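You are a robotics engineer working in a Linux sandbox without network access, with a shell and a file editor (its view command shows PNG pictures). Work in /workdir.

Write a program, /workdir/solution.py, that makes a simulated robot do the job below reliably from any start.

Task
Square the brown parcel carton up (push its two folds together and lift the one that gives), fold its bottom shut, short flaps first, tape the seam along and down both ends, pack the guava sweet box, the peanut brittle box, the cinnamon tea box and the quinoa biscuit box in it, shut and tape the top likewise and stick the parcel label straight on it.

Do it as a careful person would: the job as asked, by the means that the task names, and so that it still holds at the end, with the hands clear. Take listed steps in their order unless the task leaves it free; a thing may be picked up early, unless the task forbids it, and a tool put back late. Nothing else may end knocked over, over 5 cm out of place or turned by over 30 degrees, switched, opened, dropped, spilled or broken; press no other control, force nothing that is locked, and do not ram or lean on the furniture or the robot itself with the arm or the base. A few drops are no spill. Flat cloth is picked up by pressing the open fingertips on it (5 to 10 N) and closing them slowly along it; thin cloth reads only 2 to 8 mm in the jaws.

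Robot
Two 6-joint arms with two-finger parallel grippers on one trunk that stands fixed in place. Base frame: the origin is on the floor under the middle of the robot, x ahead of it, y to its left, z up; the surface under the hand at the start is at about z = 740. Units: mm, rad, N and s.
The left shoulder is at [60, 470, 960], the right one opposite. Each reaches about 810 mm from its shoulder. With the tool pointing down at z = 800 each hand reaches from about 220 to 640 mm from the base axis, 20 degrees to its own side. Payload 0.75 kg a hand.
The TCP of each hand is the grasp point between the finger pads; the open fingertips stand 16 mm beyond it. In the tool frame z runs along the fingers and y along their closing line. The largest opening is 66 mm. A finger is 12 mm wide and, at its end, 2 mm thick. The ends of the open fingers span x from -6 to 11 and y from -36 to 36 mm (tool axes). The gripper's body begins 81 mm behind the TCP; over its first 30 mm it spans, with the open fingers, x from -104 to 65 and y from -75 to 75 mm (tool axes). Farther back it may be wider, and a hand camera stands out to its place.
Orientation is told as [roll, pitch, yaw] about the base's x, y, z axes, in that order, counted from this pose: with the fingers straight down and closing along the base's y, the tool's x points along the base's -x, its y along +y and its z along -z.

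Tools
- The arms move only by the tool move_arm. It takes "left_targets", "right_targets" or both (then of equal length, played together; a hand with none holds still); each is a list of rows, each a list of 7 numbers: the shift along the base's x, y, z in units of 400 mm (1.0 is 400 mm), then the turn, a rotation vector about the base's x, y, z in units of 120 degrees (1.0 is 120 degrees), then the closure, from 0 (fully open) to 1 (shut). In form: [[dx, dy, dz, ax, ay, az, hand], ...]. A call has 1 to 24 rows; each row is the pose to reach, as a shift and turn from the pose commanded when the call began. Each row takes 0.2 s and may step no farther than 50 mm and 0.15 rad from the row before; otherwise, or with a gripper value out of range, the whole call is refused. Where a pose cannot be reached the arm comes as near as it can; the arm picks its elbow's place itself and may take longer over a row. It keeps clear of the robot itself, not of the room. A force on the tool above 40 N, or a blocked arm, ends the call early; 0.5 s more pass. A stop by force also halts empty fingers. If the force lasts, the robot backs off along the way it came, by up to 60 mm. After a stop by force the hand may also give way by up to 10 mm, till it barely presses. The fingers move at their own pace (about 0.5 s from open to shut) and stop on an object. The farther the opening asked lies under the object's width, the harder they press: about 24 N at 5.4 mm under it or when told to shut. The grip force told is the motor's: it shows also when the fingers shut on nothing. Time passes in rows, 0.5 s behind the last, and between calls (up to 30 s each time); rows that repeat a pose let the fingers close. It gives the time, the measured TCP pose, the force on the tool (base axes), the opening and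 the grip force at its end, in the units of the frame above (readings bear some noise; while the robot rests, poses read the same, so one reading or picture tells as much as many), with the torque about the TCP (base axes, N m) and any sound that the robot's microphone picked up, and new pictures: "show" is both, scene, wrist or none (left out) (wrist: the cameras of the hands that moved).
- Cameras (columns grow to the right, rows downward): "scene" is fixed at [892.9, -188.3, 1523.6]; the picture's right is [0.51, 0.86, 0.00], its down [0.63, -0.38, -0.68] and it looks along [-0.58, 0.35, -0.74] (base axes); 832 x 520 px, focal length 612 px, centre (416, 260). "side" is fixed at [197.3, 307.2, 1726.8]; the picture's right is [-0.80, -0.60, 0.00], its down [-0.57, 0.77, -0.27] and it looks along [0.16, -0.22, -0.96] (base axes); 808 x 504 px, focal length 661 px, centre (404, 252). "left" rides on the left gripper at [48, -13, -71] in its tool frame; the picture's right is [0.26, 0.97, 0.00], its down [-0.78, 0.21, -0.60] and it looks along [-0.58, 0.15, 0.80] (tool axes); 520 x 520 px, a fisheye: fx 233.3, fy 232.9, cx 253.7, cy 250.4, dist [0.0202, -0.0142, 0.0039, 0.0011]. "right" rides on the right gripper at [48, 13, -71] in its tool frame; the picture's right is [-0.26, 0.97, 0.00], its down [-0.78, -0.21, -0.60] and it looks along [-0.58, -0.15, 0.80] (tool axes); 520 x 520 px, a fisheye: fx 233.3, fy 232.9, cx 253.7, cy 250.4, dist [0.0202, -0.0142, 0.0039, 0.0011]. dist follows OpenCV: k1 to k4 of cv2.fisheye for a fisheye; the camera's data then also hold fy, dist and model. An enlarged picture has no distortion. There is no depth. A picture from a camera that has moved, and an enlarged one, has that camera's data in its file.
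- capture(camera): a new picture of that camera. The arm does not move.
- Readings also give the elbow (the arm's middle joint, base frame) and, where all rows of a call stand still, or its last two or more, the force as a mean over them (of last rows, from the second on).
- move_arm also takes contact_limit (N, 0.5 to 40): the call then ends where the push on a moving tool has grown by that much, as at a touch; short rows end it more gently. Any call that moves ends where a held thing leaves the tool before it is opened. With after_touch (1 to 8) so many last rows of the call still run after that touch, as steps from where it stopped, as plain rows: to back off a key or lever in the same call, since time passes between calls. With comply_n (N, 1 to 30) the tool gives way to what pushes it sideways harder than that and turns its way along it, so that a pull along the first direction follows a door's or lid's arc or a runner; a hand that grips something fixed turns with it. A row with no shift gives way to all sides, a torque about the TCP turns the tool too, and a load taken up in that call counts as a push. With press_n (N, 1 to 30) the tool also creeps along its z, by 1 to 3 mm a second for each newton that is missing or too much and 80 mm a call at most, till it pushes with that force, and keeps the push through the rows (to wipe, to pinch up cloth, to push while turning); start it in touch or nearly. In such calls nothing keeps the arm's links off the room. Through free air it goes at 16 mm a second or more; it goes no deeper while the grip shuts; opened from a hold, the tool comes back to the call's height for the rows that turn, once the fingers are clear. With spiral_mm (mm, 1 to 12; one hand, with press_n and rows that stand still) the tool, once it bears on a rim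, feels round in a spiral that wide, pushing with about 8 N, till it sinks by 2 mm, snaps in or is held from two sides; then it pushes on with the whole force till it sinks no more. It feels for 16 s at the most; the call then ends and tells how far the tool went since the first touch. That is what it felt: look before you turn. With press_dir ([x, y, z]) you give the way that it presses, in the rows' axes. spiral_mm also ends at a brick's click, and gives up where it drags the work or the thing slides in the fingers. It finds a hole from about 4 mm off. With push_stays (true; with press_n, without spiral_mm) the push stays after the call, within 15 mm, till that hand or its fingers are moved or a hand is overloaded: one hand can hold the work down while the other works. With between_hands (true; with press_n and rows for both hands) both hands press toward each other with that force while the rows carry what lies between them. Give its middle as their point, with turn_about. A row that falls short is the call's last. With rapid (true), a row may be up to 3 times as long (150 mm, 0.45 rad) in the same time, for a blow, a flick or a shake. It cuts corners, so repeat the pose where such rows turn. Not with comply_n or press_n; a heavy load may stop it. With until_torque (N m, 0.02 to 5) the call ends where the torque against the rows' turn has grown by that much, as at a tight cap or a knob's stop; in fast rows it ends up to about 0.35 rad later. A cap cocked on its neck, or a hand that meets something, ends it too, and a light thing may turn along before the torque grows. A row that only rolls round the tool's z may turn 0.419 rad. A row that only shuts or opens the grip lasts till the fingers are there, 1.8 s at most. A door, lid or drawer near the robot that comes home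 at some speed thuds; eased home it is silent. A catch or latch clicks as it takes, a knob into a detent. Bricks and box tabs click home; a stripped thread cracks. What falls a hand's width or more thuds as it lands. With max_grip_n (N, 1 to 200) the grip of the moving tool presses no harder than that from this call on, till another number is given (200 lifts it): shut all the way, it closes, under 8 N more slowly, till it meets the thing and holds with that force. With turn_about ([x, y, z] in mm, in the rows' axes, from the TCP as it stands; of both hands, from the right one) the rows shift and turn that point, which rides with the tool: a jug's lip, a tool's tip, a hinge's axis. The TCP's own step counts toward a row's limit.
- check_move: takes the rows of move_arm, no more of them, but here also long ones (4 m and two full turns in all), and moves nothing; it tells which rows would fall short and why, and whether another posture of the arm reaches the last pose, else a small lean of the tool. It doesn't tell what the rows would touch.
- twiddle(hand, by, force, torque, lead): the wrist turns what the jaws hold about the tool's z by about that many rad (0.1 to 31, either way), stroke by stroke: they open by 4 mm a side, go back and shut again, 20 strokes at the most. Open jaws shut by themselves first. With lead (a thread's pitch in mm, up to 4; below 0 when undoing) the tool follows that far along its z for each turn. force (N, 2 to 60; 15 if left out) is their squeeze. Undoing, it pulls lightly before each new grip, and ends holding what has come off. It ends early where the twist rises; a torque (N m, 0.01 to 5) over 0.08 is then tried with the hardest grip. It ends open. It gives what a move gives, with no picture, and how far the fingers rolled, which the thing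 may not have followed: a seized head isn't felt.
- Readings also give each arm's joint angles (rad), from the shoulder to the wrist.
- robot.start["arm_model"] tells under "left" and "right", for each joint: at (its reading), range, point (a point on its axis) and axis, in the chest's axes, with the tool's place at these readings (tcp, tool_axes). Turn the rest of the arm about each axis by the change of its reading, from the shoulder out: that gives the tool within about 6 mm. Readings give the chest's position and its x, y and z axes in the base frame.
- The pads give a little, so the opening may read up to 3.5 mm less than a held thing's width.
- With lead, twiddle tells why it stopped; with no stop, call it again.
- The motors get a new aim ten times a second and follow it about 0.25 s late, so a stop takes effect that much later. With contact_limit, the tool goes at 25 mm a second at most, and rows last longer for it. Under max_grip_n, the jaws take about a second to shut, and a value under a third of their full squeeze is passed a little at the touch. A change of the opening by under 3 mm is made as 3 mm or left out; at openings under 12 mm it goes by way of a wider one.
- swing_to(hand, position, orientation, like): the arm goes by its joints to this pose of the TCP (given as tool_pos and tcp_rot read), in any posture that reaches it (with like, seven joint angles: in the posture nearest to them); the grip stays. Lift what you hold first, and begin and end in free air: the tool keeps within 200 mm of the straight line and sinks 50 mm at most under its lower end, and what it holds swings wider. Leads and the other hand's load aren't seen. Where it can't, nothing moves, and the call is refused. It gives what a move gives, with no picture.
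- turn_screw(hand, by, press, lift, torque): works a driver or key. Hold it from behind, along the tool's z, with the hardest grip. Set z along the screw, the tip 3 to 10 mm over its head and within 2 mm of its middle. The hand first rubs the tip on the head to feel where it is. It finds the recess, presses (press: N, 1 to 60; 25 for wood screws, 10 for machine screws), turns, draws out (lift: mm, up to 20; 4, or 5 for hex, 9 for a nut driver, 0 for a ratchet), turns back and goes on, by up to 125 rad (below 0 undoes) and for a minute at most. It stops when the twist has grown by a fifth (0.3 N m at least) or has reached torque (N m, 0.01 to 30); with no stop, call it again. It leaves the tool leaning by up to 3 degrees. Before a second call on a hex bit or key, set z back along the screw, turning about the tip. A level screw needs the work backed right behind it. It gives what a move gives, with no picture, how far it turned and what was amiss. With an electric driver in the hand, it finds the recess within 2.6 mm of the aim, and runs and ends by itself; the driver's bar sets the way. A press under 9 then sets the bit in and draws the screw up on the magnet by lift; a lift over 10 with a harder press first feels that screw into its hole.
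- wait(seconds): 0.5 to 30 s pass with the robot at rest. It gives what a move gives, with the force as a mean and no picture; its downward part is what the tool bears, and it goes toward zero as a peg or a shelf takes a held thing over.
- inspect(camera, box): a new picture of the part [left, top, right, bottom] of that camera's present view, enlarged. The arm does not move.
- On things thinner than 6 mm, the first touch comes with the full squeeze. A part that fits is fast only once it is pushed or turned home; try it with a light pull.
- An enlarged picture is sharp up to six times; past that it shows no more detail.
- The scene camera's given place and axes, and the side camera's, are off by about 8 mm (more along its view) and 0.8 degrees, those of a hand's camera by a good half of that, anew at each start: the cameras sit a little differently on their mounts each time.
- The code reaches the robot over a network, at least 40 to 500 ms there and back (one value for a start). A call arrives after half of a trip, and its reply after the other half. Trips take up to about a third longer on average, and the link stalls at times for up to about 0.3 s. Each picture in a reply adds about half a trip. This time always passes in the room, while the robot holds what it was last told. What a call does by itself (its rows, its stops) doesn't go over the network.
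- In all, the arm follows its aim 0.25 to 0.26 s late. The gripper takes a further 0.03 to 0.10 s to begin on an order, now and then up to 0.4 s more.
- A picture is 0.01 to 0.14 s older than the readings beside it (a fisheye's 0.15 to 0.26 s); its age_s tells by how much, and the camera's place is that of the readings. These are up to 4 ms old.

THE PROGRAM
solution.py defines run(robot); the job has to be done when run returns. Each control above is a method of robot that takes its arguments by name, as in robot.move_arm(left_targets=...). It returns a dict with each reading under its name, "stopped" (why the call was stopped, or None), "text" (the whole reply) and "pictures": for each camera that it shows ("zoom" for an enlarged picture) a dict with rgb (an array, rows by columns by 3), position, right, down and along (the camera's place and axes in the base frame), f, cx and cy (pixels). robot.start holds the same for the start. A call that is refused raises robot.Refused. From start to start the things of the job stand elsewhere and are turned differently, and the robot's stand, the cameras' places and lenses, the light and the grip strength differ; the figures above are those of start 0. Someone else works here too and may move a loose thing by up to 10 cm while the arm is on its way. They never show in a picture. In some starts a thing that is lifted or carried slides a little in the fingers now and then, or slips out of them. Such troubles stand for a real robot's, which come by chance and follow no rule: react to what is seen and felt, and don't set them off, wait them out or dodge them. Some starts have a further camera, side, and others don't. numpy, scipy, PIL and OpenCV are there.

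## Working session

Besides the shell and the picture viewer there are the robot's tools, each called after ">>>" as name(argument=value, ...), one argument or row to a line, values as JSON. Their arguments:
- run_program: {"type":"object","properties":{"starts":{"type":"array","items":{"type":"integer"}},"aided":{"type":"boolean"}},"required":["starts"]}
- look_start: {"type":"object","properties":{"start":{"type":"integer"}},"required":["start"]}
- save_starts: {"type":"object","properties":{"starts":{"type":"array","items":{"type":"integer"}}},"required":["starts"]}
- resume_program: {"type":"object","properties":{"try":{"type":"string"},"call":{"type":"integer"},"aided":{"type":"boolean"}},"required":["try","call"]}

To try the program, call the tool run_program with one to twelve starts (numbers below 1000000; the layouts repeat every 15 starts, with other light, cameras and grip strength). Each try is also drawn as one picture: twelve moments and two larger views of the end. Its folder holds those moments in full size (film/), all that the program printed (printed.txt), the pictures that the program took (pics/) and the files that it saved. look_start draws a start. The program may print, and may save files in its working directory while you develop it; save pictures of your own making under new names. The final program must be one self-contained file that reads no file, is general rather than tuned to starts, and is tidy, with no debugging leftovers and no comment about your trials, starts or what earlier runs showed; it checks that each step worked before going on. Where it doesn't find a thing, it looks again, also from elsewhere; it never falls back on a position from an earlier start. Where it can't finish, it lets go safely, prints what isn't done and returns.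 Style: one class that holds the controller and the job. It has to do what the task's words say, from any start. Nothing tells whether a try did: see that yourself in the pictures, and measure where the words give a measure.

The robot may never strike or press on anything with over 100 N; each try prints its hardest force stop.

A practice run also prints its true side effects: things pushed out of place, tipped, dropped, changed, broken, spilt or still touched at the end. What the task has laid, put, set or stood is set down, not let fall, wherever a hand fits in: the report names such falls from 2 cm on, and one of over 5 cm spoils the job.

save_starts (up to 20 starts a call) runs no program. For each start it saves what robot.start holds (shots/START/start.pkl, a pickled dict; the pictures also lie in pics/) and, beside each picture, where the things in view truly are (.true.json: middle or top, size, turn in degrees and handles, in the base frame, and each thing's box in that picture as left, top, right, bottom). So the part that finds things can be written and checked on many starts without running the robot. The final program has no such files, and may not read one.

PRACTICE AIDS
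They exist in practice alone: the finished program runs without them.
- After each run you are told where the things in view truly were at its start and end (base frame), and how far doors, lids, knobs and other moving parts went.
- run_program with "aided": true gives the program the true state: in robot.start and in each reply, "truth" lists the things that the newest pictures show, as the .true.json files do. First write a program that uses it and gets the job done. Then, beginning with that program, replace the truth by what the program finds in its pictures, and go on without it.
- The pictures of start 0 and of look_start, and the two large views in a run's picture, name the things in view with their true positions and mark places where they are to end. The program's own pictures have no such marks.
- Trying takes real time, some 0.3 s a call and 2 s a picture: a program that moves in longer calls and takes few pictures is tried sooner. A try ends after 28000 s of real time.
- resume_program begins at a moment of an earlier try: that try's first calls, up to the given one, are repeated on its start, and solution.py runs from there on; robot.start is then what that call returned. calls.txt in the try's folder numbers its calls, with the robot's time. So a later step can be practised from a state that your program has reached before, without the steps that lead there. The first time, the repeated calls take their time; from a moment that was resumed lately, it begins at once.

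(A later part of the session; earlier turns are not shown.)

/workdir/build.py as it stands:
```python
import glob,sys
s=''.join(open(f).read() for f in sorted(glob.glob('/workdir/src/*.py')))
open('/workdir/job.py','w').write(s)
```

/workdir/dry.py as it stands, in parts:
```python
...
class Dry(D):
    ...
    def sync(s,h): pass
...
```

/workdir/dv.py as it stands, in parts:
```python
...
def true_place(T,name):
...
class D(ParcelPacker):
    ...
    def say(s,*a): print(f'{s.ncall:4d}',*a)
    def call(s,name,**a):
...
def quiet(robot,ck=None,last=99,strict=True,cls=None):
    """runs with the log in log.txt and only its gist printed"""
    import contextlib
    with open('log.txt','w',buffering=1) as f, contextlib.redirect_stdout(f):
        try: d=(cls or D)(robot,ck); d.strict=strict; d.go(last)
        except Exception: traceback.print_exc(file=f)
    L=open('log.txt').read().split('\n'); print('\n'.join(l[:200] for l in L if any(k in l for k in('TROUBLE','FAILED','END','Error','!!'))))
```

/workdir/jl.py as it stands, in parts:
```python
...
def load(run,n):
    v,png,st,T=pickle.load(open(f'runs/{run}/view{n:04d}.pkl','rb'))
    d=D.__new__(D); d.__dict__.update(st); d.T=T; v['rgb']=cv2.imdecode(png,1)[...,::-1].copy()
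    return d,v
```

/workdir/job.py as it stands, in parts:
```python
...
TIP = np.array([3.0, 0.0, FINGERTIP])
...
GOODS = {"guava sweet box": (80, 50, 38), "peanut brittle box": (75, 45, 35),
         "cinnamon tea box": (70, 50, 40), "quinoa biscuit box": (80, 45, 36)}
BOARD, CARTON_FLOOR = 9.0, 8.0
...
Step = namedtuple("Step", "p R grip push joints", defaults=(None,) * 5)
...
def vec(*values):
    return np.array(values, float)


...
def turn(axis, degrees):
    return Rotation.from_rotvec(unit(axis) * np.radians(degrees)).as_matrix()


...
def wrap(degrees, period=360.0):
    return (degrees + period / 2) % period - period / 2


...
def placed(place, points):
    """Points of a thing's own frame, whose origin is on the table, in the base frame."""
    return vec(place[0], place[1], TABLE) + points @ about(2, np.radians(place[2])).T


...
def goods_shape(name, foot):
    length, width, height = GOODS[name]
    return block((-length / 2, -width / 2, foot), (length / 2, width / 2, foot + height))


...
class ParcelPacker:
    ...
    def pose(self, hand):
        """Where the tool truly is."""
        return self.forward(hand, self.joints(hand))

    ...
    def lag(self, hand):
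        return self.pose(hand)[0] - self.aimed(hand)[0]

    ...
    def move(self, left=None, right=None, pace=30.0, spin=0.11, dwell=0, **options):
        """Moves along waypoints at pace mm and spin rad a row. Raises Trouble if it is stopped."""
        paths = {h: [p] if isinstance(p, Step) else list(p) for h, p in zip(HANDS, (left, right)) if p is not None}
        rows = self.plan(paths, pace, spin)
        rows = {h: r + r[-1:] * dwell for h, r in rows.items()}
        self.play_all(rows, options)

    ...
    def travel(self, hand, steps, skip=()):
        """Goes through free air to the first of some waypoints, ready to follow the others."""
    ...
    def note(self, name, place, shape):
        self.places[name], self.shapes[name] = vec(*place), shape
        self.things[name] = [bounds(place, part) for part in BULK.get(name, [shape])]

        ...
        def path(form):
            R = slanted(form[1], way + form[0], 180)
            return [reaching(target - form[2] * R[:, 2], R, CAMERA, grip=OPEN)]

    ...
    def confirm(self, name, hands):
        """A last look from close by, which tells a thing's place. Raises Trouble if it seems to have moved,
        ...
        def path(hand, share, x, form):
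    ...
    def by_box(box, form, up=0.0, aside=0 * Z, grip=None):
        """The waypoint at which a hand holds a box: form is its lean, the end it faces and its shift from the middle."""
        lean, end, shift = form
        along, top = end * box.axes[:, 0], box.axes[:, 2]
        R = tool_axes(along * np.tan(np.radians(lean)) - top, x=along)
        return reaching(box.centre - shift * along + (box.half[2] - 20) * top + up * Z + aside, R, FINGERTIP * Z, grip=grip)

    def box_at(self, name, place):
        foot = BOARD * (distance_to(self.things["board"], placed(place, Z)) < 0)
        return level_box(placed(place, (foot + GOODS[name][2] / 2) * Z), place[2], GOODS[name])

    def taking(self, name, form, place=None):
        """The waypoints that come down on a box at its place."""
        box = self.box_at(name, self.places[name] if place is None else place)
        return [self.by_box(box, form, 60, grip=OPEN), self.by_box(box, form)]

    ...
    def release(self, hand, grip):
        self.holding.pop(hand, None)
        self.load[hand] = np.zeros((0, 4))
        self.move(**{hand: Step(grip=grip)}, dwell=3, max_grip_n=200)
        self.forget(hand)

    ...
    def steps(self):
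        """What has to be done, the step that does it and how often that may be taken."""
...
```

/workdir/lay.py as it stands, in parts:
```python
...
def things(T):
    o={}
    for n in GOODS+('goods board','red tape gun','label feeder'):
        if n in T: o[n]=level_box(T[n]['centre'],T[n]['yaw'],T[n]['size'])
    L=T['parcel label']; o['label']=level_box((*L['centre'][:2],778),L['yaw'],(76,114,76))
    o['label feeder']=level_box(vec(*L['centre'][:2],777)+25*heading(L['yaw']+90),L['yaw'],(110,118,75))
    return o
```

```bash
cd /workdir && cat dv.py dry.py dryall.sh lay.py
```

```text
"""dev wrapper: logging, checkpoints, truth"""
import sys,time,pickle,os,glob,copy,traceback
sys.path.insert(0,'/workdir')
from job import *
np.set_printoptions(precision=1,suppress=True,linewidth=220)
DRY=bool(os.environ.get('DRY'))
NOCK=('robot','t0','T','strict')
def true_place(T,name):
    if name=='gun':
        g=T.get('red tape gun'); return g and vec(*(g['centre']+turn(Z,g['yaw'])@vec(-86.5,-17,0))[:2],g['yaw'])
    if name=='label':
        g=T.get('parcel label'); return g and vec(*g['centre'][:2],g['yaw']+90)
    if name in GOODS:
        g=T.get(name); return g and vec(*g['centre'][:2],g['yaw'])
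    th=next((T[k]['now'] if 'back' not in k else 180-T[k]['now'] for k in('c left wall','c right wall','c back wall') if k in T),90); t=np.radians(th)
    s=vec(-np.cos(t),np.sin(t),0); o=vec(np.sin(t),np.cos(t),0)
    mid={'front':-75*s-2*Y,'back':75*s+2*Y,'left':110*X+2*o,'right':-110*X-2*o}; m=[];w=[]
    for k,p in mid.items():
        n='c' if k=='front' else f'c {k} wall'
        if n in T: m.append(p); w.append(T[n]['centre'])
        for e,sg in(('top',1),('bottom',-1)):
            n=f'c {k} {e} flap'
            if n in T: m.append(p+sg*Z*(50.5 if k in('front','back') else 47)); w.append(T[n]['pivot'])
    if len(m)<3: return None
    m=np.array(m); w=np.array(w,float); R=Rotation.align_vectors(w-w.mean(0),m-m.mean(0))[0].as_matrix()
    return vec(*(w.mean(0)-R@m.mean(0))[:2],bearing(R[:,0])-90)
def angles(T):
    g=lambda k:('%.0f'%T[k]['now'] if k in T else '?')
    return f"wall {g('c left wall')}/{g('c right wall')} "+' '.join(e[0]+':'+','.join(g(f'c {w} {e} flap') for w in('left','right','front','back')) for e in('bottom','top'))
class D(ParcelPacker):
    strict=True; probe=True
    def __init__(s,robot,ck=None):
        s.t0=time.time(); s.T={}; s.ncall=0; s.stage=0; super().__init__(robot)
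        if ck:
            f=ck if ck.endswith(('.ck','.pkl')) else None
            for g in ([] if f else glob.glob(f'/workdir/runs/*/{ck}*.ck')):
                r=pickle.load(open(g,'rb'))['reading']
                if np.abs(vec(*r['left_tool_pos'],*r['right_tool_pos'])-vec(*robot.start['left_tool_pos'],*robot.start['right_tool_pos'])).max()<.6 and abs(r['clock']-robot.start['clock'])<1.5: f=g
            print('resume',f); st=pickle.load(open(f,'rb')); s.__dict__.update(st[2] if f.endswith('pkl') else st); s.reading=robot.start; s.upset=False
    def say(s,*a): print(f'{s.ncall:4d}',*a)
    def call(s,name,**a):
        r=super().call(name,**a); s.ncall+=1
        if name!='capture': s.T={}
        for t in r.get('truth') or []: s.T[t['name'].replace('brown parcel carton','c').strip()]=t
        if r.get('stopped'): s.say('!!',r['stopped'])
        heard=[l for l in r.get('text','').split('\n') if 'heard' in l]
        if name=='move_arm':
            with open('moves.txt','a') as f:
                fr=sys._getframe(1)
                while fr.f_code.co_name in('play','play_all','move','call'): fr=fr.f_back
                print(s.ncall,fr.f_code.co_name,fr.f_lineno,*heard,end=' ',file=f)
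            s.pending=[h for h in HANDS if h+'_targets' in a]
        return r
    def play(s,rows,options):
        try:
            n=super().play(rows,options)
            if s.probe and 'left' in rows and s.has('left','gun') and np.linalg.norm(s.push['left'][:2])>5 and s.push['left'][1]<0: s.pending2=1
            return n
        finally:
            with open('jl.pkl','ab') as f:
                for h in rows: pickle.dump((s.ncall,h,s.aim[h],s.slack[h],s.push[h],s.trim[h],s.joints(h),len(s.load[h]),sys._getframe(3).f_code.co_name,np.array([r[0] for r in rows[h]])),f)
            with open('moves.txt','a') as f:
                M=turn(Z,-s.places['carton'][2]) if 'carton' in s.places else np.eye(3); o=placed(s.places.get('carton',(0,0,0)),s.rim*Z)
                for h in rows:
                    p,R=s.pose(h); print('|',h[0],M@(p+R@TIP-o),'lag',M@s.lag(h),'F',M@vec(*s.reading[h+'_wrist_force']),'w',s.width(h),end=' ',file=f)
                print(file=f)
            if s.__dict__.pop('pending2',0): s.peek('wall'); s.say('   ',*(vec(*s.T[k].get('pivot',s.T[k]['centre'])) for k in s.T if 'flap' in k and ('front' in k or 'back' in k)),s.gun_error())
    def look(s,hand):
        v=super().look(hand); v['n']=s.ncall
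        ok,png=cv2.imencode('.png',v['rgb'][...,::-1])
        pickle.dump(({k:x for k,x in v.items() if k!='rgb'},png,s.state(),dict(s.T)),open(f'view{s.ncall:04d}.pkl','wb')); return v
    def peek(s,tag,save=False):
        r=s.call('capture',camera='scene'); t=true_place(s.T,'carton'); o=''
        if t is not None:
            M=turn(Z,-t[2])
            for h in HANDS: p,R=s.pose(h); o+=f' {h[0]} {M@(p+R@TIP-placed(t,s.rim*Z))}'
        s.say(tag,t,angles(s.T),o)
        if save: cv2.imwrite(f'{tag}.png',r['pictures']['scene']['rgb'][...,::-1])
    def state(s): return {k:v for k,v in s.__dict__.items() if k not in NOCK}|{'reading':{k:v for k,v in s.reading.items() if k not in('pictures','truth')}}
    def find(s,name,views,shapes,radius=130.0):
        pickle.dump((name,[v['n'] for v in views],shapes,radius,s.state(),dict(s.T),sys._getframe(1).f_code.co_name),open(f'find{s.ncall:04d}{name[:2]}.pkl','wb'))
        old=s.places[name]; i=super().find(name,views,shapes,radius); t=true_place(s.T,name); e=''
        if t is not None: e=s.places[name]-t; e[2]=wrap(e[2],180)
        s.say(' ',sys._getframe(1).f_code.co_name[:4],name[:6],i,s.places[name],'moved',s.places[name]-old,'err',e,'q%.0f s%.0f'%(100*s.quality,100*s.share),angles(s.T) if name=='carton' and s.T else '')
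        return i
    def slide(s,g): s.say('  slide',s.places['carton'],g); super().slide(g)
    def push_folds(s,a,k): s.say('  folds',s.places['carton'],a,k,'rooms %.0f %.0f'%sys._getframe(1).f_locals['rooms']); super().push_folds(a,k)
    def see_gun(s):
        try: super().see_gun()
        finally: s.say('  hold',s.hold,'%.0f'%s.quality,s.gun_error())
    def tape_shows(s,view,end):
        r=super().tape_shows(view,end); s.say('  tape',r.all(),*np.round(100*s.bands).astype(int)); return r
    def shows_inside(s,name):
        r=super().shows_inside(name); t=true_place(s.T,name); s.say('  inside',name[:6],r,'%.2f'%s.contrast,None if t is None else s.places[name]-t); return r
    def take_label(s):
        s.contrast=None; r=super().take_label(); s.say('  label',s.label_form,r,s.contrast); return r
    def press_label(s):
        r=super().press_label(); t=true_place(s.T,'label'); c=true_place(s.T,'carton')
        s.say('  pressed',r,s.contrast,None if t is None or c is None else (turn(Z,-c[2])@(t-c)*vec(1,1,0)+wrap(t[2]-c[2]-90,180)*Z)); return r
    def gun_error(s):
        g=s.T.get('red tape gun')
        if not g: return '?'
        p,R=s.pose('left'); o,a=gun_in_hand(s.hold); c,h=((R@a).T@(vec(*t)-p-R@o)-m for t,m in((g['centre'],vec(86.5,17,29)),(g['handles'][0],vec(0,0,29))))
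        return f'handle {h} centre {c}'
    def mishap(s):
        s.say('TROUBLE',sys.exc_info()[1],[(f.name,f.lineno) for f in traceback.extract_tb(sys.exc_info()[2])][1:4])
        if s.strict and not any(k in str(sys.exc_info()[1]) for k in('moved','not give')): raise StopIteration
    def go(s,last=99):
        steps=s.steps(); what='end'
        try:
            while s.stage<min(len(steps),last):
                what,step,tries=steps[s.stage]; s.say(f'== {s.stage} {what} t={s.reading["clock"]:.0f}/{time.time()-s.t0:.0f}')
                if not DRY: pickle.dump(s.state(),open(f's{s.stage:02d}_{s.ncall}.ck','wb'))
                try: s.until(step,tries)
                except Trouble as e:
                    if step!=s.gun_back: raise
                    s.say('FAILED (goes on)',what,e)
                s.stage+=1
            if not DRY: pickle.dump(s.state(),open(f's{s.stage:02d}_{s.ncall}.ck','wb'))
        except (Trouble,StopIteration) as e: s.say('FAILED',what,e)
        if not s.strict or s.stage==len(steps): s.finish()
        s.say('END stage',s.stage,f't={s.reading["clock"]:.0f}')
def quiet(robot,ck=None,last=99,strict=True,cls=None):
    """runs with the log in log.txt and only its gist printed"""
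    import contextlib
    with open('log.txt','w',buffering=1) as f, contextlib.redirect_stdout(f):
        try: d=(cls or D)(robot,ck); d.strict=strict; d.go(last)
        except Exception: traceback.print_exc(file=f)
    L=open('log.txt').read().split('\n'); print('\n'.join(l[:200] for l in L if any(k in l for k in('TROUBLE','FAILED','END','Error','!!'))))
import os,sys,io,contextlib
os.environ['DRY']='1'
from dv import *
import lay
from multiprocessing import Pool
class Dry(D):
    def joints(s,h): return s.aim[h] if hasattr(s,'aim') and h in s.aim else s.read_joints(h)
    def sync(s,h): pass
    def look(s,h): return dict(hand=h)
    def tour(s): s.move(*(Step(vec(330,-300*side_of(h),1040),DOWN,joints=True) for h in HANDS)); return []
    def find(s,name,views,shapes,radius=130.):
        if s.stage==0: p=true_place(s.T0,name); p[2]=wrap(p[2],180); s.note(name,p,shapes[0]); return 0
        if name=='carton' and JIT: s.note(name,s.places[name]+s.rng.uniform(-1,1,3)*JIT*vec(1,1,.4),s.shapes[name])
        return next((i for i,x in enumerate(shapes) if x.shape==s.shapes[name].shape and np.allclose(x,s.shapes[name])),len(shapes)-1)
    def confirm(s,name,*a): return s.places[name]
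    def shows_inside(s,name): return True
    def evidence(s,*a): return np.zeros((4,4))
    def silhouette(s,*a): return np.zeros((4,4))
    def refine(s,v,sh,place): return place,0,1
    def see_gun(s): pass
    def tape_shows(s,v,e): return np.ones(len(e),bool)
    def width(s,h): return 66*(1-s.grip[h])
    def grasp(s,h,name,*a,**k): s.move(**{h:Step(grip=1-(a[0]+a[1])/132)}); s.holding[h]=Held(name,40,-5,-s.aimed(h)[1][2],a[2] if len(a)>2 else None)
    def play(s,rows,options):
        s.ncall+=1; worst=(999,'',''); lim=(999,)
        for i in range(len(next(iter(rows.values())))):
            for h,path in rows.items(): s.aim[h],s.grip[h],s.push[h]=path[i]
            for h in rows:
                worst=min(worst,(*min((g,n) for n,g in s.clearances(h,s.aim[h],skip=('carton',),fingers=False).items()),h)); q=s.aim[h]
                lim=min(lim,(150*np.minimum(q-JOINT_RANGE[:,0],JOINT_RANGE[:,1]-q).min(),'lim',h),(605.9-np.linalg.norm(s.arm_chain(h,q)[0][3]-s.shoulder(h)),'reach',h))
        fr=sys._getframe(1)
        while fr.f_code.co_name in('play','play_all','move','call'): fr=fr.f_back
        for w in (worst,lim):
            if w[0]<8 and not (w[1] in('table','board') and len(s.load[w[2]])) and w[1]!='tilt' and not (w[1]=='label' and 'label' in fr.f_code.co_name) and not (w[1]=='gun' and fr.f_code.co_name in('take_gun','grasp','release','put_back')): s.say('   near %.0f'%w[0],*w[1:],fr.f_code.co_name,fr.f_lineno)
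        s.reading=dict(s.reading,clock=s.reading['clock']+.2*(i+1)+1.0,left_wrist_torque=[0,0,0])
        if 'tape_right'==fr.f_code.co_name and np.linalg.norm(s.push['left'][:2])>5: s.reading['left_wrist_torque']=list(-.5*s.pose('left')[1][:,2])
        return i+1
JIT=float(os.environ.get('JIT',0))
def one(k):
    f=(glob.glob(f'/workdir/runs/054_start{k}/views.pkl')+glob.glob(f'/workdir/runs/011_start{k}/views.pkl'))[0]
    o=io.StringIO()
    with contextlib.redirect_stdout(o):
        R=lay.Fake(k); R.Refused=KeyError; d=Dry(R); d.T0=pickle.load(open(f,'rb'))[4]; d.rng=np.random.default_rng(k); d.go(int(os.environ.get('LAST',99)))
    return o.getvalue()
if __name__=='__main__':
    ks=[int(a) for a in sys.argv[1:]] or range(15)
    for k,o in zip(ks,Pool(2).map(one,ks)):
        print('--- start',k); print(o if len(ks)==1 else '\n'.join(l for l in o.split('\n') if '==' not in l and l))
cd /workdir; python3 build.py && OMP_NUM_THREADS=1 python3 dry.py "$@" > /tmp/dry.txt; awk '/^---/{s=$3} /TROUBLE/{print s,$0} /END/{e=e" "s":"$4} END{print e}' /tmp/dry.txt | cut -c1-220
awk '/^---/{s=$3} /near/{k=$4" "$5" "$6" "$7" "$8; if(last[k]!=s){n[k]=n[k]" "s}; last[k]=s; if(!(k in m)||$3<m[k])m[k]=$3} END{for(k in n)print k,"min",m[k],"in",n[k]}' /tmp/dry.txt | sort
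import json,glob,pickle
from job_old import *
np.set_printoptions(precision=1,suppress=True,linewidth=220)
GOODS=('guava sweet box','peanut brittle box','cinnamon tea box','quinoa biscuit box')
def truth(s):
    T={}
    for f in glob.glob(f'/workdir/shots/{s}/pics/*.true.json'):
        for t in json.load(open(f))['things']: T[t['name'].replace('brown parcel carton','c').strip()]=t
    return T
def flat(T):
    i=T['c inside']; e=heading(i['yaw']); c=vec(*i['top'])+44.5*np.cross(Z,e); c[2]=742
    return c-110*e,e
class Fake:
    def __init__(s,k): s.start=pickle.load(open(f'/workdir/shots/{k}/start.pkl','rb'))
def things(T):
    o={}
    for n in GOODS+('goods board','red tape gun','label feeder'):
        if n in T: o[n]=level_box(T[n]['centre'],T[n]['yaw'],T[n]['size'])
    L=T['parcel label']; o['label']=level_box((*L['centre'][:2],778),L['yaw'],(76,114,76))
    o['label feeder']=level_box(vec(*L['centre'][:2],777)+25*heading(L['yaw']+90),L['yaw'],(110,118,75))
    return o
```

```bash
cd /workdir && sleep 120; cat /tmp/dry1.txt; head -c 1500 /tmp/dry.txt; pgrep -fa dry.py
```

```text
multiprocessing.pool.RemoteTraceback: 
"""
Traceback (most recent call last):
  File "/workdir/dry.py", line 43, in one
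    R=lay.Fake(k); R.Refused=KeyError; d=Dry(R); d.T0=pickle.load(open(f,'rb'))[4]; d.rng=np.random.default_rng(k); d.go(int(os.environ.get('LAST',99)))
                                                                                                                    ~~~~^^^^^^^^^^^^^^^^^^^^^^^^^^^^^^^^
  File "/workdir/dv.py", line 114, in go
    try: s.until(step,tries)
         ~~~~~~~^^^^^^^^^^^^
  File "/workdir/job.py", line 1755, in until
    if step():
       ~~~~^^
  File "/workdir/job.py", line 1057, in square
    self.push_folds(angle, forms)
    ~~~~~~~~~~~~~~~^^^^^^^^^^^^^^
  File "/workdir/dv.py", line 87, in push_folds
    def push_folds(s,a,k): s.say('  folds',s.places['carton'],a,k,'rooms %.0f %.0f'%sys._getframe(1).f_locals['rooms']); super().push_folds(a,k)
                                                                                                                         ~~~~~~~~~~~~~~~~~~^^^^^
  File "/workdir/job.py", line 1121, in push_folds
    self.travel(h, way(h, (2, 0, gap, 55), (2, 0), (30, 0), (55, 0), (90, 0), (140, 0)))
    ~~~~~~~~~~~^^^^^^^^^^^^^^^^^^^^^^^^^^^^^^^^^^^^^^^^^^^^^^^^^^^^^^^^^^^^^^^^^^^^^^^^^
  File "/workdir/job.py", line 696, in travel
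    self.swing(hand, part[-1][0])
    ~~~~~~~~~~^^^^^^^^^^^^^^^^^^^
  File "/workdir/job.py", line 545, in swing
    stop = self.call("swing_to", hand=hand, position=p.tolist(), like=np.insert(motors, 2, 0.0).tolist(),
           ~~~~~~~~~^^^^^^^^^^^^^^^^^^^^^^^^^^^^^^^^^^^^^^^^^^^^^^^^^^^^^^^^^^^^^^^^^^^^^^^^^^^^^^^^^^^^^
  File "/workdir/dv.py", line 42, in call
    r=super().call(name,**a); s.ncall+=1
  File "/workdir/job.py", line 388, in call
    reply = getattr(self.robot, name)(**arguments)
            ~~~~~~~^^^^^^^^^^^^^^^^^^
AttributeError: 'Fake' object has no attribute 'swing_to'
"""

The above exception was the direct cause of the following exception:

Traceback (most recent call last):
  File "/workdir/dry.py", line 47, in <module>
    for k,o in zip(ks,Pool(2).map(one,ks)):
                      ~~~~~~~~~~~^^^^^^^^
AttributeError: 'Fake' object has no attribute 'swing_to'
```

```bash
cd /workdir && python3 - <<'E'
s=open('dry.py').read()
s=s.replace("    def sync(s,h): pass\n","""    def sync(s,h): pass
    def swing(s,h,q):
        s.ncall+=1; s.say('   swing',h,np.round(s.aim[h]*57.3),np.round((q-s.aim[h])*57.3),list(s.holding),sys._getframe(2).f_code.co_name); s.aim[h]=q
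""")
open('dry.py','w').write(s)
E
time bash dryall.sh; grep swing /tmp/dry.txt | head -70
```

```text
multiprocessing.pool.RemoteTraceback: 
"""
Traceback (most recent call last):
  File "/workdir/dry.py", line 45, in one
    R=lay.Fake(k); R.Refused=KeyError; d=Dry(R); d.T0=pickle.load(open(f,'rb'))[4]; d.rng=np.random.default_rng(k); d.go(int(os.environ.get('LAST',99)))
                                                                                                                    ~~~~^^^^^^^^^^^^^^^^^^^^^^^^^^^^^^^^
  File "/workdir/dv.py", line 114, in go
    try: s.until(step,tries)
         ~~~~~~~^^^^^^^^^^^^
  File "/workdir/job.py", line 1755, in until
    if step():
       ~~~~^^
  File "/workdir/dv.py", line 98, in press_label
    r=super().press_label(); t=true_place(s.T,'label'); c=true_place(s.T,'carton')
  File "/workdir/job.py", line 1679, in press_label
    place, _, sharpness = self.refine([view], [self.evidence(view, COLOURS["label"])], [label_shape(self.rim + 1)], spot)
                          ~~~~~~~~~~~^^^^^^^^^^^^^^^^^^^^^^^^^^^^^^^^^^^^^^^^^^^^^^^^^^^^^^^^^^^^^^^^^^^^^^^^^^^^^^^^^^^^
TypeError: Dry.refine() takes 4 positional arguments but 5 were given
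"""

The above exception was the direct cause of the following exception:

Traceback (most recent call last):
  File "/workdir/dry.py", line 49, in <module>
    for k,o in zip(ks,Pool(2).map(one,ks)):
                      ~~~~~~~~~~~^^^^^^^^
TypeError: Dry.refine() takes 4 positional arguments but 5 were given

real	1m43.978s
user	3m23.659s
sys	0m0.161s
```

```bash
cd /workdir && sed -i 's/def refine(s,v,sh,place)/def refine(s,v,m,sh,place)/' dry.py && time bash dryall.sh; grep swing /tmp/dry.txt | head -70
```

```text
 0:24 1:24 2:24 3:24 4:24 5:24 6:24 7:24 8:24 9:24 10:24 11:24 12:24 13:24 14:24
background left put_back 1720  min -37 in  9
background left take_gun 1388  min -37 in  9
background left travel 699  min -37 in  9
label right carry 1527  min -1 in  2
label right grasp 25  min 7 in  2
lim left grasp 25  min 6 in  5
quinoa biscuit box right slide min 8 in  5
reach left carry 1527  min 3 in  5 9
reach left carry 1532  min 3 in  5 9
reach left stand_up 1177  min 6 in  1 4 5
reach left travel 699  min 3 in  5 9
reach right carry 1527  min 8 in  10
reach right carry 1532  min 8 in  10
reach right travel 699  min 8 in  10
table left both 1118  min 4 in  1 2 3 4 5 6 7 8 9 10 11 12 13 14
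  22    swing right [ 66.  41.  61.  79.  11. -33.] [  1.   2.   6.  46. -23. -20.] [] push_folds
  40    swing right [70. 29. 90. 58. -9. 33.] [ -2.   2. -13. -18.  21. -10.] [] watch
 160    swing right [59. 34. 78. 89. 13. 81.] [  9.   6. -12.  17. -27. -22.] ['left'] tape_right
 187    swing right [70. 31. 72. 56. -9. 16.] [ -4.  -5.   6. -37.  18. -11.] [] watch
 198    swing right [63. 25. 84. -2. 13. -3.] [ -3.   6.   8.  -9. -28. -11.] [] tip_over
 211    swing right [ 53.  30.  85. -28. -15.  50.] [  5.   1. -15.  10.  29. -19.] [] watch
 218    swing left [ 49. -13. 118.  39.  13.   6.] [  7.   5.   1.  18. -23.   3.] [] stand_up
 230    swing left [ 29.   5.  86.  69. -12. -30.] [ -2.  -8.   7. -20.  23.   9.] [] watch
 459    swing right [60. 48. 68. 98. 11. 72.] [  8.   2.  -5.   9. -23. -12.] ['left'] tape_right
 486    swing right [ 74.  28.  71.  83. -11.  30.] [ -3.   2.  -7. -25.  20.  -9.] [] watch
 498    swing left [44. 19. 94. 42. 11. 34.] [  7.   9.  -2.  10. -20.   4.] [] take_label
 517    swing left [ 10.   4. 110. -60. -12.  61.] [  7.  -7.   2.  20.  23. -21.] [] watch
  14    swing left [ 11. -13. 116. -56.  11.   6.] [ -7.   5.  -1. -25. -22.   3.] [] slide
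  23    swing left [  5.  -8. 114. -81. -11.  11.] [ 7. -6.  2. 25. 22. -3.] [] watch
  30    swing right [ 68.  44.  56.  82.  10. -34.] [  1.   2.   5.  38. -20. -15.] [] push_folds
  50    swing right [ 72.  31.  86.  69. -11.  23.] [ -2.  -0. -11. -20.  22.  -7.] [] watch
 171    swing right [59. 34. 78. 89. 13. 81.] [  9.   6. -12.  17. -27. -22.] ['left'] tape_right
 199    swing right [70. 31. 72. 56. -9. 16.] [ -4.  -5.   6. -37.  18. -11.] [] watch
 210    swing right [63. 25. 84. -3. 11. -9.] [ -2.   5.   7.  -8. -24. -28.] [] tip_over
 223    swing right [ 53.  30.  85. -28. -15.   9.] [  5.   1. -14.  10.  27.  -3.] [] watch
 230    swing left [ 58. -15. 123.  41.   9.  16.] [ 10.   4.   3.  16. -22.   7.] [] stand_up
 242    swing left [ 38.   1.  86.  48. -10.  -9.] [ -5.  -6.   6. -13.  20.   2.] [] watch
 472    swing right [60. 48. 68. 98. 11. 72.] [  8.   2.  -5.   9. -23. -12.] ['left'] tape_right
 499    swing right [ 74.  28.  71.  83. -11.  30.] [ -3.   2.  -7. -25.  20.  -9.] [] watch
 511    swing left [ 43.  18.  97.  39.  12. -66.] [  7.  10.  -2.  10. -21. -21.] [] take_label
 530    swing left [  8.   1. 116. -61. -12. -25.] [ 8. -6. -0. 22. 24.  9.] [] watch
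  15    swing right [ 67.  34.  73.  65.  10. -16.] [  1.   3.   3.  35. -19.  -8.] [] push_folds
  33    swing right [ 63.  23. 103.  -7. -12.  96.] [  0.   1. -16.   3.  24. -36.] [] watch
 154    swing right [59. 34. 78. 89. 13. 81.] [  9.   6. -12.  17. -27. -22.] ['left'] tape_right
 183    swing right [70. 31. 72. 56. -9. 16.] [ -4.  -5.   6. -37.  18. -11.] [] watch
 194    swing right [63. 25. 84. -2. 13. -3.] [ -3.   6.   8.  -9. -28. -11.] [] tip_over
 207    swing right [ 53.  30.  85. -28. -15.  50.] [  5.   1. -15.  10.  29. -19.] [] watch
 214    swing left [ 63. -17. 121.  45.   9.  17.] [ 11.   3.   2.  16. -20.   6.] [] stand_up
 226    swing left [ 35.  -8.  74.  85. -10. -10.] [ -3.  -3.   9. -21.  18.   2.] [] watch
 457    swing right [60. 48. 68. 98. 11. 72.] [  8.   2.  -5.   9. -23. -12.] ['left'] tape_right
 485    swing right [ 74.  28.  71.  83. -11.  30.] [ -3.   2.  -7. -25.  20.  -9.] [] watch
 497    swing left [45. 18. 87. 48. 12. 25.] [  8.  11.  -4.  13. -24.   2.] [] take_label
 517    swing left [  9.  -8. 115. -54. -10.  58.] [  6.  -3.   0.  17.  20. -18.] [] watch
 146    swing right [59. 34. 78. 89. 13. 81.] [  9.   6. -12.  17. -27. -22.] ['left'] tape_right
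 174    swing right [70. 31. 72. 56. -9. 16.] [ -4.  -5.   6. -37.  18. -11.] [] watch
 185    swing right [63. 25. 84. -2. 13. -3.] [ -3.   6.   8.  -9. -28. -11.] [] tip_over
 198    swing right [ 56.  42.  76. -21. -12.  40.] [  3.  -3. -10.   7.  23. -12.] [] watch
 205    swing left [ 50. -13. 120.  36.  13.  17.] [  8.   5.   2.  16. -23.   8.] [] stand_up
 216    swing left [ 40.  -0.  96.  63. -12. -49.] [ -6.  -6.   5. -19.  24.  15.] [] watch
 463    swing right [60. 48. 68. 98. 11. 72.] [  8.   2.  -5.   9. -23. -12.] ['left'] tape_right
 490    swing right [ 74.  28.  71.  83. -11.  30.] [ -3.   2.  -7. -25.  20.  -9.] [] watch
 502    swing left [ 39.  28.  89.  16.  11. -65.] [  6.  13.  -4.   4. -23. -21.] [] take_label
 521    swing left [ 12.   3. 109. -57.  -9. -19.] [ 6. -6.  2. 17. 20.  6.] [] watch
  21    swing right [ 67.  43.  57.  79.  12. -33.] [  1.   2.   5.  40. -21. -17.] [] push_folds
  41    swing right [70. 30. 88. 63. -9. 28.] [ -2.  -0. -11. -18.  21.  -8.] [] watch
 161    swing right [59. 34. 78. 89. 13. 81.] [  9.   6. -12.  17. -27. -22.] ['left'] tape_right
 189    swing right [70. 31. 72. 56. -9. 16.] [ -4.  -5.   6. -37.  18. -11.] [] watch
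 200    swing right [ 63.  25.  85.  -3.  10. -15.] [ -2.   4.   5.  -7. -19. -30.] [] tip_over
 213    swing right [ 53.  30.  85. -28. -15. -11.] [  5.   1. -14.  10.  27.   4.] [] watch
 220    swing left [ 57. -18. 121.  45.   9.  28.] [  8.   2.   2.  15. -19.   9.] [] stand_up
 231    swing left [ 29.   1.  92.  67. -14. -40.] [ -3.  -8.   6. -22.  26.  13.] [] watch
 448    swing right [60. 48. 68. 98. 11. 72.] [  8.   2.  -5.   9. -23. -12.] ['left'] tape_right
 475    swing right [ 74.  28.  71.  83. -11.  30.] [ -3.   2.  -7. -25.  20.  -9.] [] watch
 493    swing right [  63.   40.   70. -109.    9.   22.] [ -1.  14. -17.  16. -20. -22.] ['right'] lay_label
 505    swing right [ 60.  38.  78. -77.  -9. -12.] [  1.  -1. -10.  22.  19.   4.] [] watch
  24    swing right [ 67.  43.  57.  79.  12. -33.] [  1.   2.   5.  40. -21. -17.] [] push_folds
  44    swing right [70. 30. 88. 63. -9. 28.] [ -2.  -0. -11. -18.  21.  -8.] [] watch
 164    swing right [59. 34. 78. 89. 13. 81.] [  9.   6. -12.  17. -27. -22.] ['left'] tape_right
 191    swing right [70. 31. 72. 56. -9. 16.] [ -4.  -5.   6. -37.  18. -11.] [] watch
 202    swing right [63. 25. 84. -3. 11. -9.] [ -2.   5.   7.  -8. -24. -28.] [] tip_over
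 215    swing right [ 56.  40.  74. -25. -12.   8.] [  4.  -2. -10.   9.  26.  -3.] [] watch
 222    swing left [ 54. -13. 121.  37.  10.  13.] [  7.   4.   2.  12. -18.   4.] [] stand_up
 233    swing left [ 40.  -1. 105.  76. -12. -51.] [ -5.  -5.   1. -20.  20.  13.] [] watch
 448    swing right [60. 48. 68. 98. 11. 72.] [  8.   2.  -5.   9. -23. -12.] ['left'] tape_right
 475    swing right [ 74.  28.  71.  83. -11.  30.] [ -3.   2.  -7. -25.  20.  -9.] [] watch
real	3m35.736s
user	6m57.409s
sys	0m0.219s
```

```bash
cd /workdir && ls runs/077_start37/*.ck && grep -n "== 1[1-5]" -A14 runs/077_start37/log.txt | head -80; grep -n "carry" runs/077_start37/moves.txt | head -40 | cut -c1-200; ls runs | tail -3
```

```text
runs/077_start37/s00_0.ck
runs/077_start37/s01_30.ck
runs/077_start37/s02_82.ck
runs/077_start37/s03_102.ck
runs/077_start37/s04_120.ck
runs/077_start37/s05_131.ck
runs/077_start37/s06_143.ck
runs/077_start37/s07_203.ck
runs/077_start37/s08_329.ck
runs/077_start37/s09_332.ck
runs/077_start37/s10_352.ck
runs/077_start37/s11_373.ck
runs/077_start37/s12_424.ck
runs/077_start37/s13_476.ck
runs/077_start37/s14_518.ck
runs/077_start37/s15_570.ck
runs/077_start37/s16_599.ck
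runs/077_start37/s17_610.ck
74: 373 == 11 pack the guava sweet box t=857/1040
75- 377   loca carton 0 [433.8 338.  -18.2] moved [ 0.   0.8 -0.2] err [2.1 1.7 0.1] q65 s98 wall 89/89 b:?,90,?,90 t:0,0,1,1
76- 387   loca carton 0 [427.2 331.5 -13.1] moved [-2.8  3.5 -1.1] err [1.2 1.5 0.3] q63 s98 wall 89/89 b:?,90,?,90 t:-1,0,1,1
77- 390   loca guava  0 [ 373.2 -262.    73.6] moved [3.8 0.  1.4] err [3.2 0.  1.6] q69 s83 
78- 394   conf guava  0 [ 369.2 -261.8   72.1] moved [-4.   0.2 -1.5] err [-0.8  0.2  0.1] q93 s97 
79- 407   loca carton 0 [427.8 330.8 -12.9] moved [ 0.5 -0.8  0.2] err [1.7 0.8 0.6] q63 s98 wall 89/89 b:?,90,?,90 t:-1,0,1,1
80- 411   loca guava  0 [384.   69.  101.5] moved [-1.  -1.   1.5] err [ 1.  -1.   1.5] q77 s88 
81- 414   conf guava  0 [382.5  68.8 100.8] moved [-1.5 -0.2 -0.8] err [-0.5 -1.2  0.8] q88 s97 
82- 424   inside guava  True 0.13 [ 9.3  6.7 -1.9]
83: 424 == 12 pack the peanut brittle box t=960/1147
84- 429   loca carton 0 [423.2 339.   -9.8] moved [-4.5  8.2  3.1] err [1.3 1.2 0.2] q69 s96 wall 89/89 b:?,90,?,90 t:-1,0,0,-1
85- 439   loca carton 0 [427.8 331.2 -13.6] moved [-2.2  3.2 -1.6] err [1.  1.  0.1] q67 s96 wall 89/89 b:?,90,?,90 t:-0,0,0,-1
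86- 442   loca peanut 0 [ 404.  -156.2   71.6] moved [ 0.  -1.  -1.2] err [ 0.  -0.2 -0.4] q79 s76 
87- 446   conf peanut 0 [ 403.5 -155.2   72.6] moved [-0.5  1.   1. ] err [-0.5  0.8  0.6] q95 s88 
88- 459   loca carton 0 [427.2 330.2 -13.4] moved [-0.5 -1.   0.2] err [0.5 0.  0.4] q67 s96 wall 89/89 b:?,90,?,90 t:-0,0,0,-1
89- 463   loca peanut 0 [384.   67.2 100.5] moved [-1.  -2.8  0.5] err [ 1.  -0.8  0.5] q79 s75 
90- 466   conf peanut 0 [382.5  66.8  98.8] moved [-1.5 -0.5 -1.8] err [-0.5 -1.2 -1.2] q92 s89 
91- 476   inside peanut True 0.22 [  0.5  -2.  176.6]
92: 476 == 13 pack the cinnamon tea box t=1071/1257
93- 481   loca carton 0 [420.8 327.5 -16.2] moved [-6.5 -2.8 -2.9] err [0.7 0.4 0. ] q71 s94 wall 89/89 b:?,90,?,90 t:-0,0,-1,-1
94- 484   loca cinnam 0 [ 287.8 -235.2   72.4] moved [0.8 0.8 0. ] err [-0.2  0.8  0.4] q89 s88 
95- 488   conf cinnam 0 [ 287.5 -235.8   72. ] moved [-0.2 -0.5 -0.4] err [-0.5  0.2  0. ] q94 s92 
96- 501   loca carton 0 [421.5 328.  -16.4] moved [ 0.8  0.5 -0.1] err [ 1.4  0.9 -0.1] q70 s94 wall 89/89 b:?,90,?,90 t:-0,0,-1,-1
97- 505   loca cinnam 0 [383.   68.  101.1] moved [-2.  -2.   1.1] err [ 1.  -1.   1.1] q78 s84 
98- 508   conf cinnam 0 [381.8  67.8 100.1] moved [-1.2 -0.2 -1. ] err [-0.2 -1.2  0.1] q88 s94 
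99- 518   inside cinnam True 0.30 [-9.2 -0.5  1.6]
100: 518 == 14 pack the quinoa biscuit box t=1165/1346
101- 523   loca carton 0 [427.  328.5 -18.4] moved [ 5.5  0.5 -2. ] err [ 1.5  0.7 -0.4] q69 s93 wall 89/89 b:?,90,?,90 t:-0,0,-1,-1
102- 533   loca carton 0 [424.  330.  -15.2] moved [-6.   2.  -3.2] err [1.5 1.  0.2] q70 s93 wall 89/89 b:?,90,?,90 t:-0,0,-1,-1
103- 536   loca quinoa 0 [ 323.  -129.5   73.1] moved [ 1.5 -0.5  0.8] err [1.  0.5 1.1] q79 s87 
104- 540   conf quinoa 0 [ 321.2 -129.    72.2] moved [-1.8  0.5 -0.9] err [-0.8  1.   0.2] q93 s93 
105- 553   loca carton 0 [423.2 330.  -15.1] moved [-0.8  0.   0.1] err [0.7 1.  0.3] q70 s93 wall 89/89 b:?,90,?,90 t:-0,0,-1,-1
106- 557   loca quinoa 0 [387.5  71.  100.1] moved [2.5 1.  0.1] err [ 1.5 -1.   0.1] q76 s80 
107- 560   conf quinoa 0 [386.2  70.2  99.2] moved [-1.2 -0.8 -0.9] err [ 0.2 -1.8 -0.8] q89 s94 
108- 570   inside quinoa True 0.46 [ -7.3  -1.5 177.9]
109: 570 == 15 fold the top's short flaps t=1277/1455
110- 575   loca carton 0 [430.  324.2 -12.2] moved [ 6.8 -5.8  2.9] err [0.9 0.2 0.3] q68 s92 wall 89/89 b:?,90,?,90 t:-0,0,-1,-1
111- 585   loca carton 0 [413.5 258.2 -13. ] moved [-1.5  0.2 -1. ] err [ 1.3  0.5 -0. ] q70 s92 wall 89/89 b:?,90,?,90 t:-0,0,-1,-1
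112- 599   loca carton 1 [413.2 259.  -12.9] moved [-0.2  0.8  0.1] err [1.  1.2 0.1] q68 s90 wall 89/89 b:?,90,?,90 t:48,46,-1,-1
113- 599 == 16 crease the top's left flap t=1351/1524
114- 603   loca carton 0 [413.2 259.8 -13. ] moved [ 0.   0.8 -0.1] err [ 1.  2. -0.] q69 s90 wall 89/89 b:?,90,?,90 t:48,46,-1,-1
115- 610 == 17 crease the top's right flap t=1373/1548
116- 615   loca carton 0 [413.  259.2 -13.1] moved [-0.2 -0.5 -0.1] err [ 0.5  0.5 -0. ] q70 s92 wall 89/89 b:?,90,?,90 t:71,46,-1,-1
117- 627   loca carton 0 [415.8 256.8 -12.1] moved [ 2.8 -2.5  1. ] err [1.2 1.2 0.1] q70 s93 wall 89/89 b:?,90,?,90 t:71,63,-1,-1
118- 639   loca carton 0 [418.5 253.2 -11.2] moved [ 2.8 -3.5  0.9] err [0.9 0.7 0. ] q69 s93 wall 89/89 b:?,90,?,90 t:71,67,-1,-1
119- 646 FAILED crease the top's right flap it does not come out right
120- 652 END stage 17 t=1472
302:395 carry 1501 | r [  77.1 -589.6  -75.4] lag [-1.4 -1.5 -0.1] F [0.7 0.8 2. ] w 66.1 
304:397 carry 1506 | r [  75.3 -589.8  -16.8] lag [-3.  -1.7 -1.5] F [-0.1  0.9 -5.3] w 49.6 
306:399 carry 1508 | r [  15.2 -265.3  -77.9] lag [-1.8 -3.5 -5.6] F [1.1 0.6 4.9] w 49.6 
307:400 carry 1511 | r [  15.2 -261.9  -82.9] lag [-1.8 -0.3  2.4] F [-1.  -3.4 10.5] w 49.6 
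309:402 carry 1514 | r [  14.3 -263.9  -31.4] lag [-2.5 -2.  -7. ] F [ 1.5  2.2 -3.9] w 57.4 
318:415 carry 1501 | l [  17.1 -272.7  -85.3] lag [-0.8  1.1 -0.8] F [0.9 0.5 1.8] w 66.1 
320:417 carry 1506 | l [  17.4 -273.4  -29.3] lag [-0.4  0.3 -4.9] F [ 3.1 -1.8 -5.7] w 49.6 
323:420 carry 1508 | l [ 33.7  36.4 -57.2] lag [ 0.4 -2.5  0.7] F [-3.4  0.6  1.7] w 49.6 
324:421 carry 1511 | l [ 34.7  36.2 -68.2] lag [ 0.4 -2.7  0.7] F [-3.8  0.2  1.7] w 49.6 
326:423 carry 1514 | l [ 23.8  39.5 139.4] lag [-0.6  0.5  2.3] F [ 0.4  0.8 -2.4] w 57.4 
343:447 carry 1501 | r [  91.7 -477.1  -78.4] lag [ 0.4 -1.5 -0.2] F [0.3 0.9 2.1] w 65.5 
345:449 carry 1506 | r [  91.2 -478.   -20.4] lag [ 0.1 -2.3 -2.1] F [ 0.4  0.4 -5.7] w 44.4 
347:451 carry 1508 | r [  18.8 -262.9  -74. ] lag [-0.1 -1.7  1.2] F [0.5 2.2 2.2] w 44.4 
348:452 carry 1511 | r [  18.  -264.5  -88.6] lag [-0.8 -3.2 -0.4] F [-2.7 -8.2  2.5] w 44.4 
350:454 carry 1514 | r [  18.1 -262.5  -27.1] lag [-0.7 -1.2  0.1] F [ 1.5  3.2 -4.2] w 52.5 
359:467 carry 1501 | l [  21.5 -274.7  -86.7] lag [0.7 0.4 0.8] F [-1.2  0.6  1.4] w 66.1 
361:469 carry 1506 | l [  23.1 -275.9  -29.1] lag [ 2.3 -0.9 -1.7] F [ 1.1 -0.6 -4.4] w 44.4 
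364:472 carry 1508 | l [ 35.2 -42.4 -56.5] lag [ 2.9 -3.4  5.1] F [-6.4 -0.5 10. ] w 45.5 
365:473 carry 1511 | l [ 38.  -41.9 -65.6] lag [ 4.6 -2.9  7. ] F [-6.6 -0.8 12.8] w 45.8 
367:475 carry 1514 | l [ 24.9 -37.6 134.5] lag [1.6 1.4 1.1] F [ 1.6 -0.1 -3.4] w 51.9 
376:489 carry 1501 | r [  29.9 -578.   -74.6] lag [ 0.1 -2.8 -1.3] F [-0.5 -0.8  1.9] w 66.1 
378:491 carry 1506 | r [  30.7 -576.8  -13.3] lag [ 1.1 -1.7 -0.1] F [-0.   0.4 -5. ] w 49.0 
380:493 carry 1508 | r [  35.  -258.4  -73.3] lag [-1.4 -3.6 -3.1] F [0.5 1.2 0.9] w 49.0 
381:494 carry 1511 | r [  34.6 -258.   -85. ] lag [-1.7 -3.1 -1.7] F [-3.3 -8.8  5.2] w 49.0 
383:496 carry 1514 | r [  34.4 -256.4  -25.9] lag [-1.9 -1.5 -3.6] F [ 0.3  2.4 -3.4] w 57.1 
392:509 carry 1501 | l [  37.5 -269.9  -81.1] lag [-1.8 -1.   1.3] F [ 0.6 -1.4  2. ] w 65.8 
394:511 carry 1506 | l [  38.5 -269.8  -24. ] lag [-0.8 -0.9 -1.6] F [ 1.3 -1.5 -3.3] w 49.0 
397:514 carry 1508 | l [-31.4  39.  -55.4] lag [1.  0.1 0.8] F [ 0.5 -0.6  2.9] w 49.0 
398:515 carry 1511 | l [-32.2  38.9 -64.7] lag [ 1.1 -0.   2.5] F [-1.4 -0.4  5.2] w 49.0 
400:517 carry 1514 | l [-22.6  38.5 139.9] lag [ 0.8 -0.4  1. ] F [ 0.2 -0.3 -3. ] w 56.8 
417:541 carry 1501 | r [  22.1 -468.6  -77.4] lag [ 0.2 -1.7 -0.2] F [0.3 0.9 2.5] w 66.1 
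419:543 carry 1506 | r [  21.3 -468.9  -18.2] lag [-0.4 -1.9 -0.9] F [ 0.5  1.  -5.2] w 43.8 
421:545 carry 1508 | r [  30.7 -257.7  -75.8] lag [ 1.1  0.8 -1.5] F [0.4 1.7 1.6] w 43.8 
422:546 carry 1511 | r [  30.7 -256.4  -82.6] lag [1.1 2.  4.6] F [0.5 1.1 7.5] w 44.1 
424:548 carry 1514 | r [  28.6 -258.9  -27.8] lag [-0.9 -0.3 -1.6] F [-0.1  2.8 -3.6] w 51.9 
433:561 carry 1501 | l [  34.6 -267.9  -84.5] lag [-1.2  0.7  2. ] F [-0.1 -1.3  1.9] w 66.1 
435:563 carry 1506 | l [  35.7 -267.7  -28.2] lag [-0.1  0.9 -1.7] F [ 0.8 -1.2 -4.6] w 44.1 
438:566 carry 1508 | l [-32.6 -38.5 -61.6] lag [-0.8  0.4 -0.8] F [-0.5 -0.   2.2] w 44.1 
439:567 carry 1511 | l [-32.9 -38.1 -72.9] lag [-0.1  0.8 -1.1] F [1.4 0.8 0.7] w 44.1 
441:569 carry 1514 | l [-23.3 -39.1 133.1] lag [-0.4 -0.2 -1.2] F [ 2.1  0.  -2.9] w 51.9 
077_start39
077_start40
077_start41
```

```bash
cd /workdir && cat > solution.py <<'E'
import sys; sys.path.insert(0,'/workdir')
from dv import *
class E(D):
    def pk(s,tag,name):
        s.call('capture',camera='scene'); T=dict(s.T); s.call('capture',camera='left'); T.update(s.T)
        t=true_place(T,'carton'); M=turn(Z,-t[2]); p,R=s.pose('left'); b=T.get(name)
        o=placed(t,0*Z); loc=lambda q:M@(q-o)
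        s.say(tag,'carton',t,'tip',loc(p+R@TIP),'lag',M@s.lag('left'),'rail',loc(p+R@vec(0,79,-66)),loc(p+R@vec(0,-79,-66)),'box',None if b is None else (loc(vec(*b['centre'])),round(wrap(b['yaw']-t[2]-90,180),1)),'w',s.width('left'))
    def carry(self, hand, name, form, goal, steps):
        if hand=='right': return super().carry(hand,name,form,goal,steps)
        width = GOODS[name][1]
        self.travel(hand, self.taking(name, form))
        self.note(name, self.confirm(name, [hand]), self.shapes[name])
        box, grasp = self.box_at(name, self.places[name]), self.taking(name, form)
        self.move(**{hand: grasp}, pace=12, dwell=2)
        self.grasp(hand, name, width - 7, width + 5, grasp, max_grip_n=8)
        del self.things[name]
        ends = [box.centre + end * (box.half[0] - 20) * box.axes[:, 0] for end in (1, -1)]
        self.load[hand] = np.c_[(ends - grasp[1].p) @ grasp[1].R, (32, 32)]
        self.move(**{hand: self.by_box(box, form, 60)}, pace=15)
        self.travel(hand, steps)
        self.pk('top',name)
        for i,st in enumerate(steps[1:]):
            self.move(**{hand: st}, pace=12, dwell=1); self.pk(f'wp{i+1}',name)
        self.release(hand, 1 - (width + 7) / 66); self.pk('rel',name)
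        self.note(name, goal, goods_shape(name, CARTON_FLOOR * (hand == "left")))
        self.move(**{hand: Step(steps[-1].p + 30 * Z)}, pace=15); self.pk('up30',name)
        self.move(**{hand: steps[0]}, pace=15); self.pk('out',name)
def run(robot):
    quiet(robot,'/workdir/runs/077_start37/s11_373.ck',last=15,cls=E)
E
```

```text
(no output)
```

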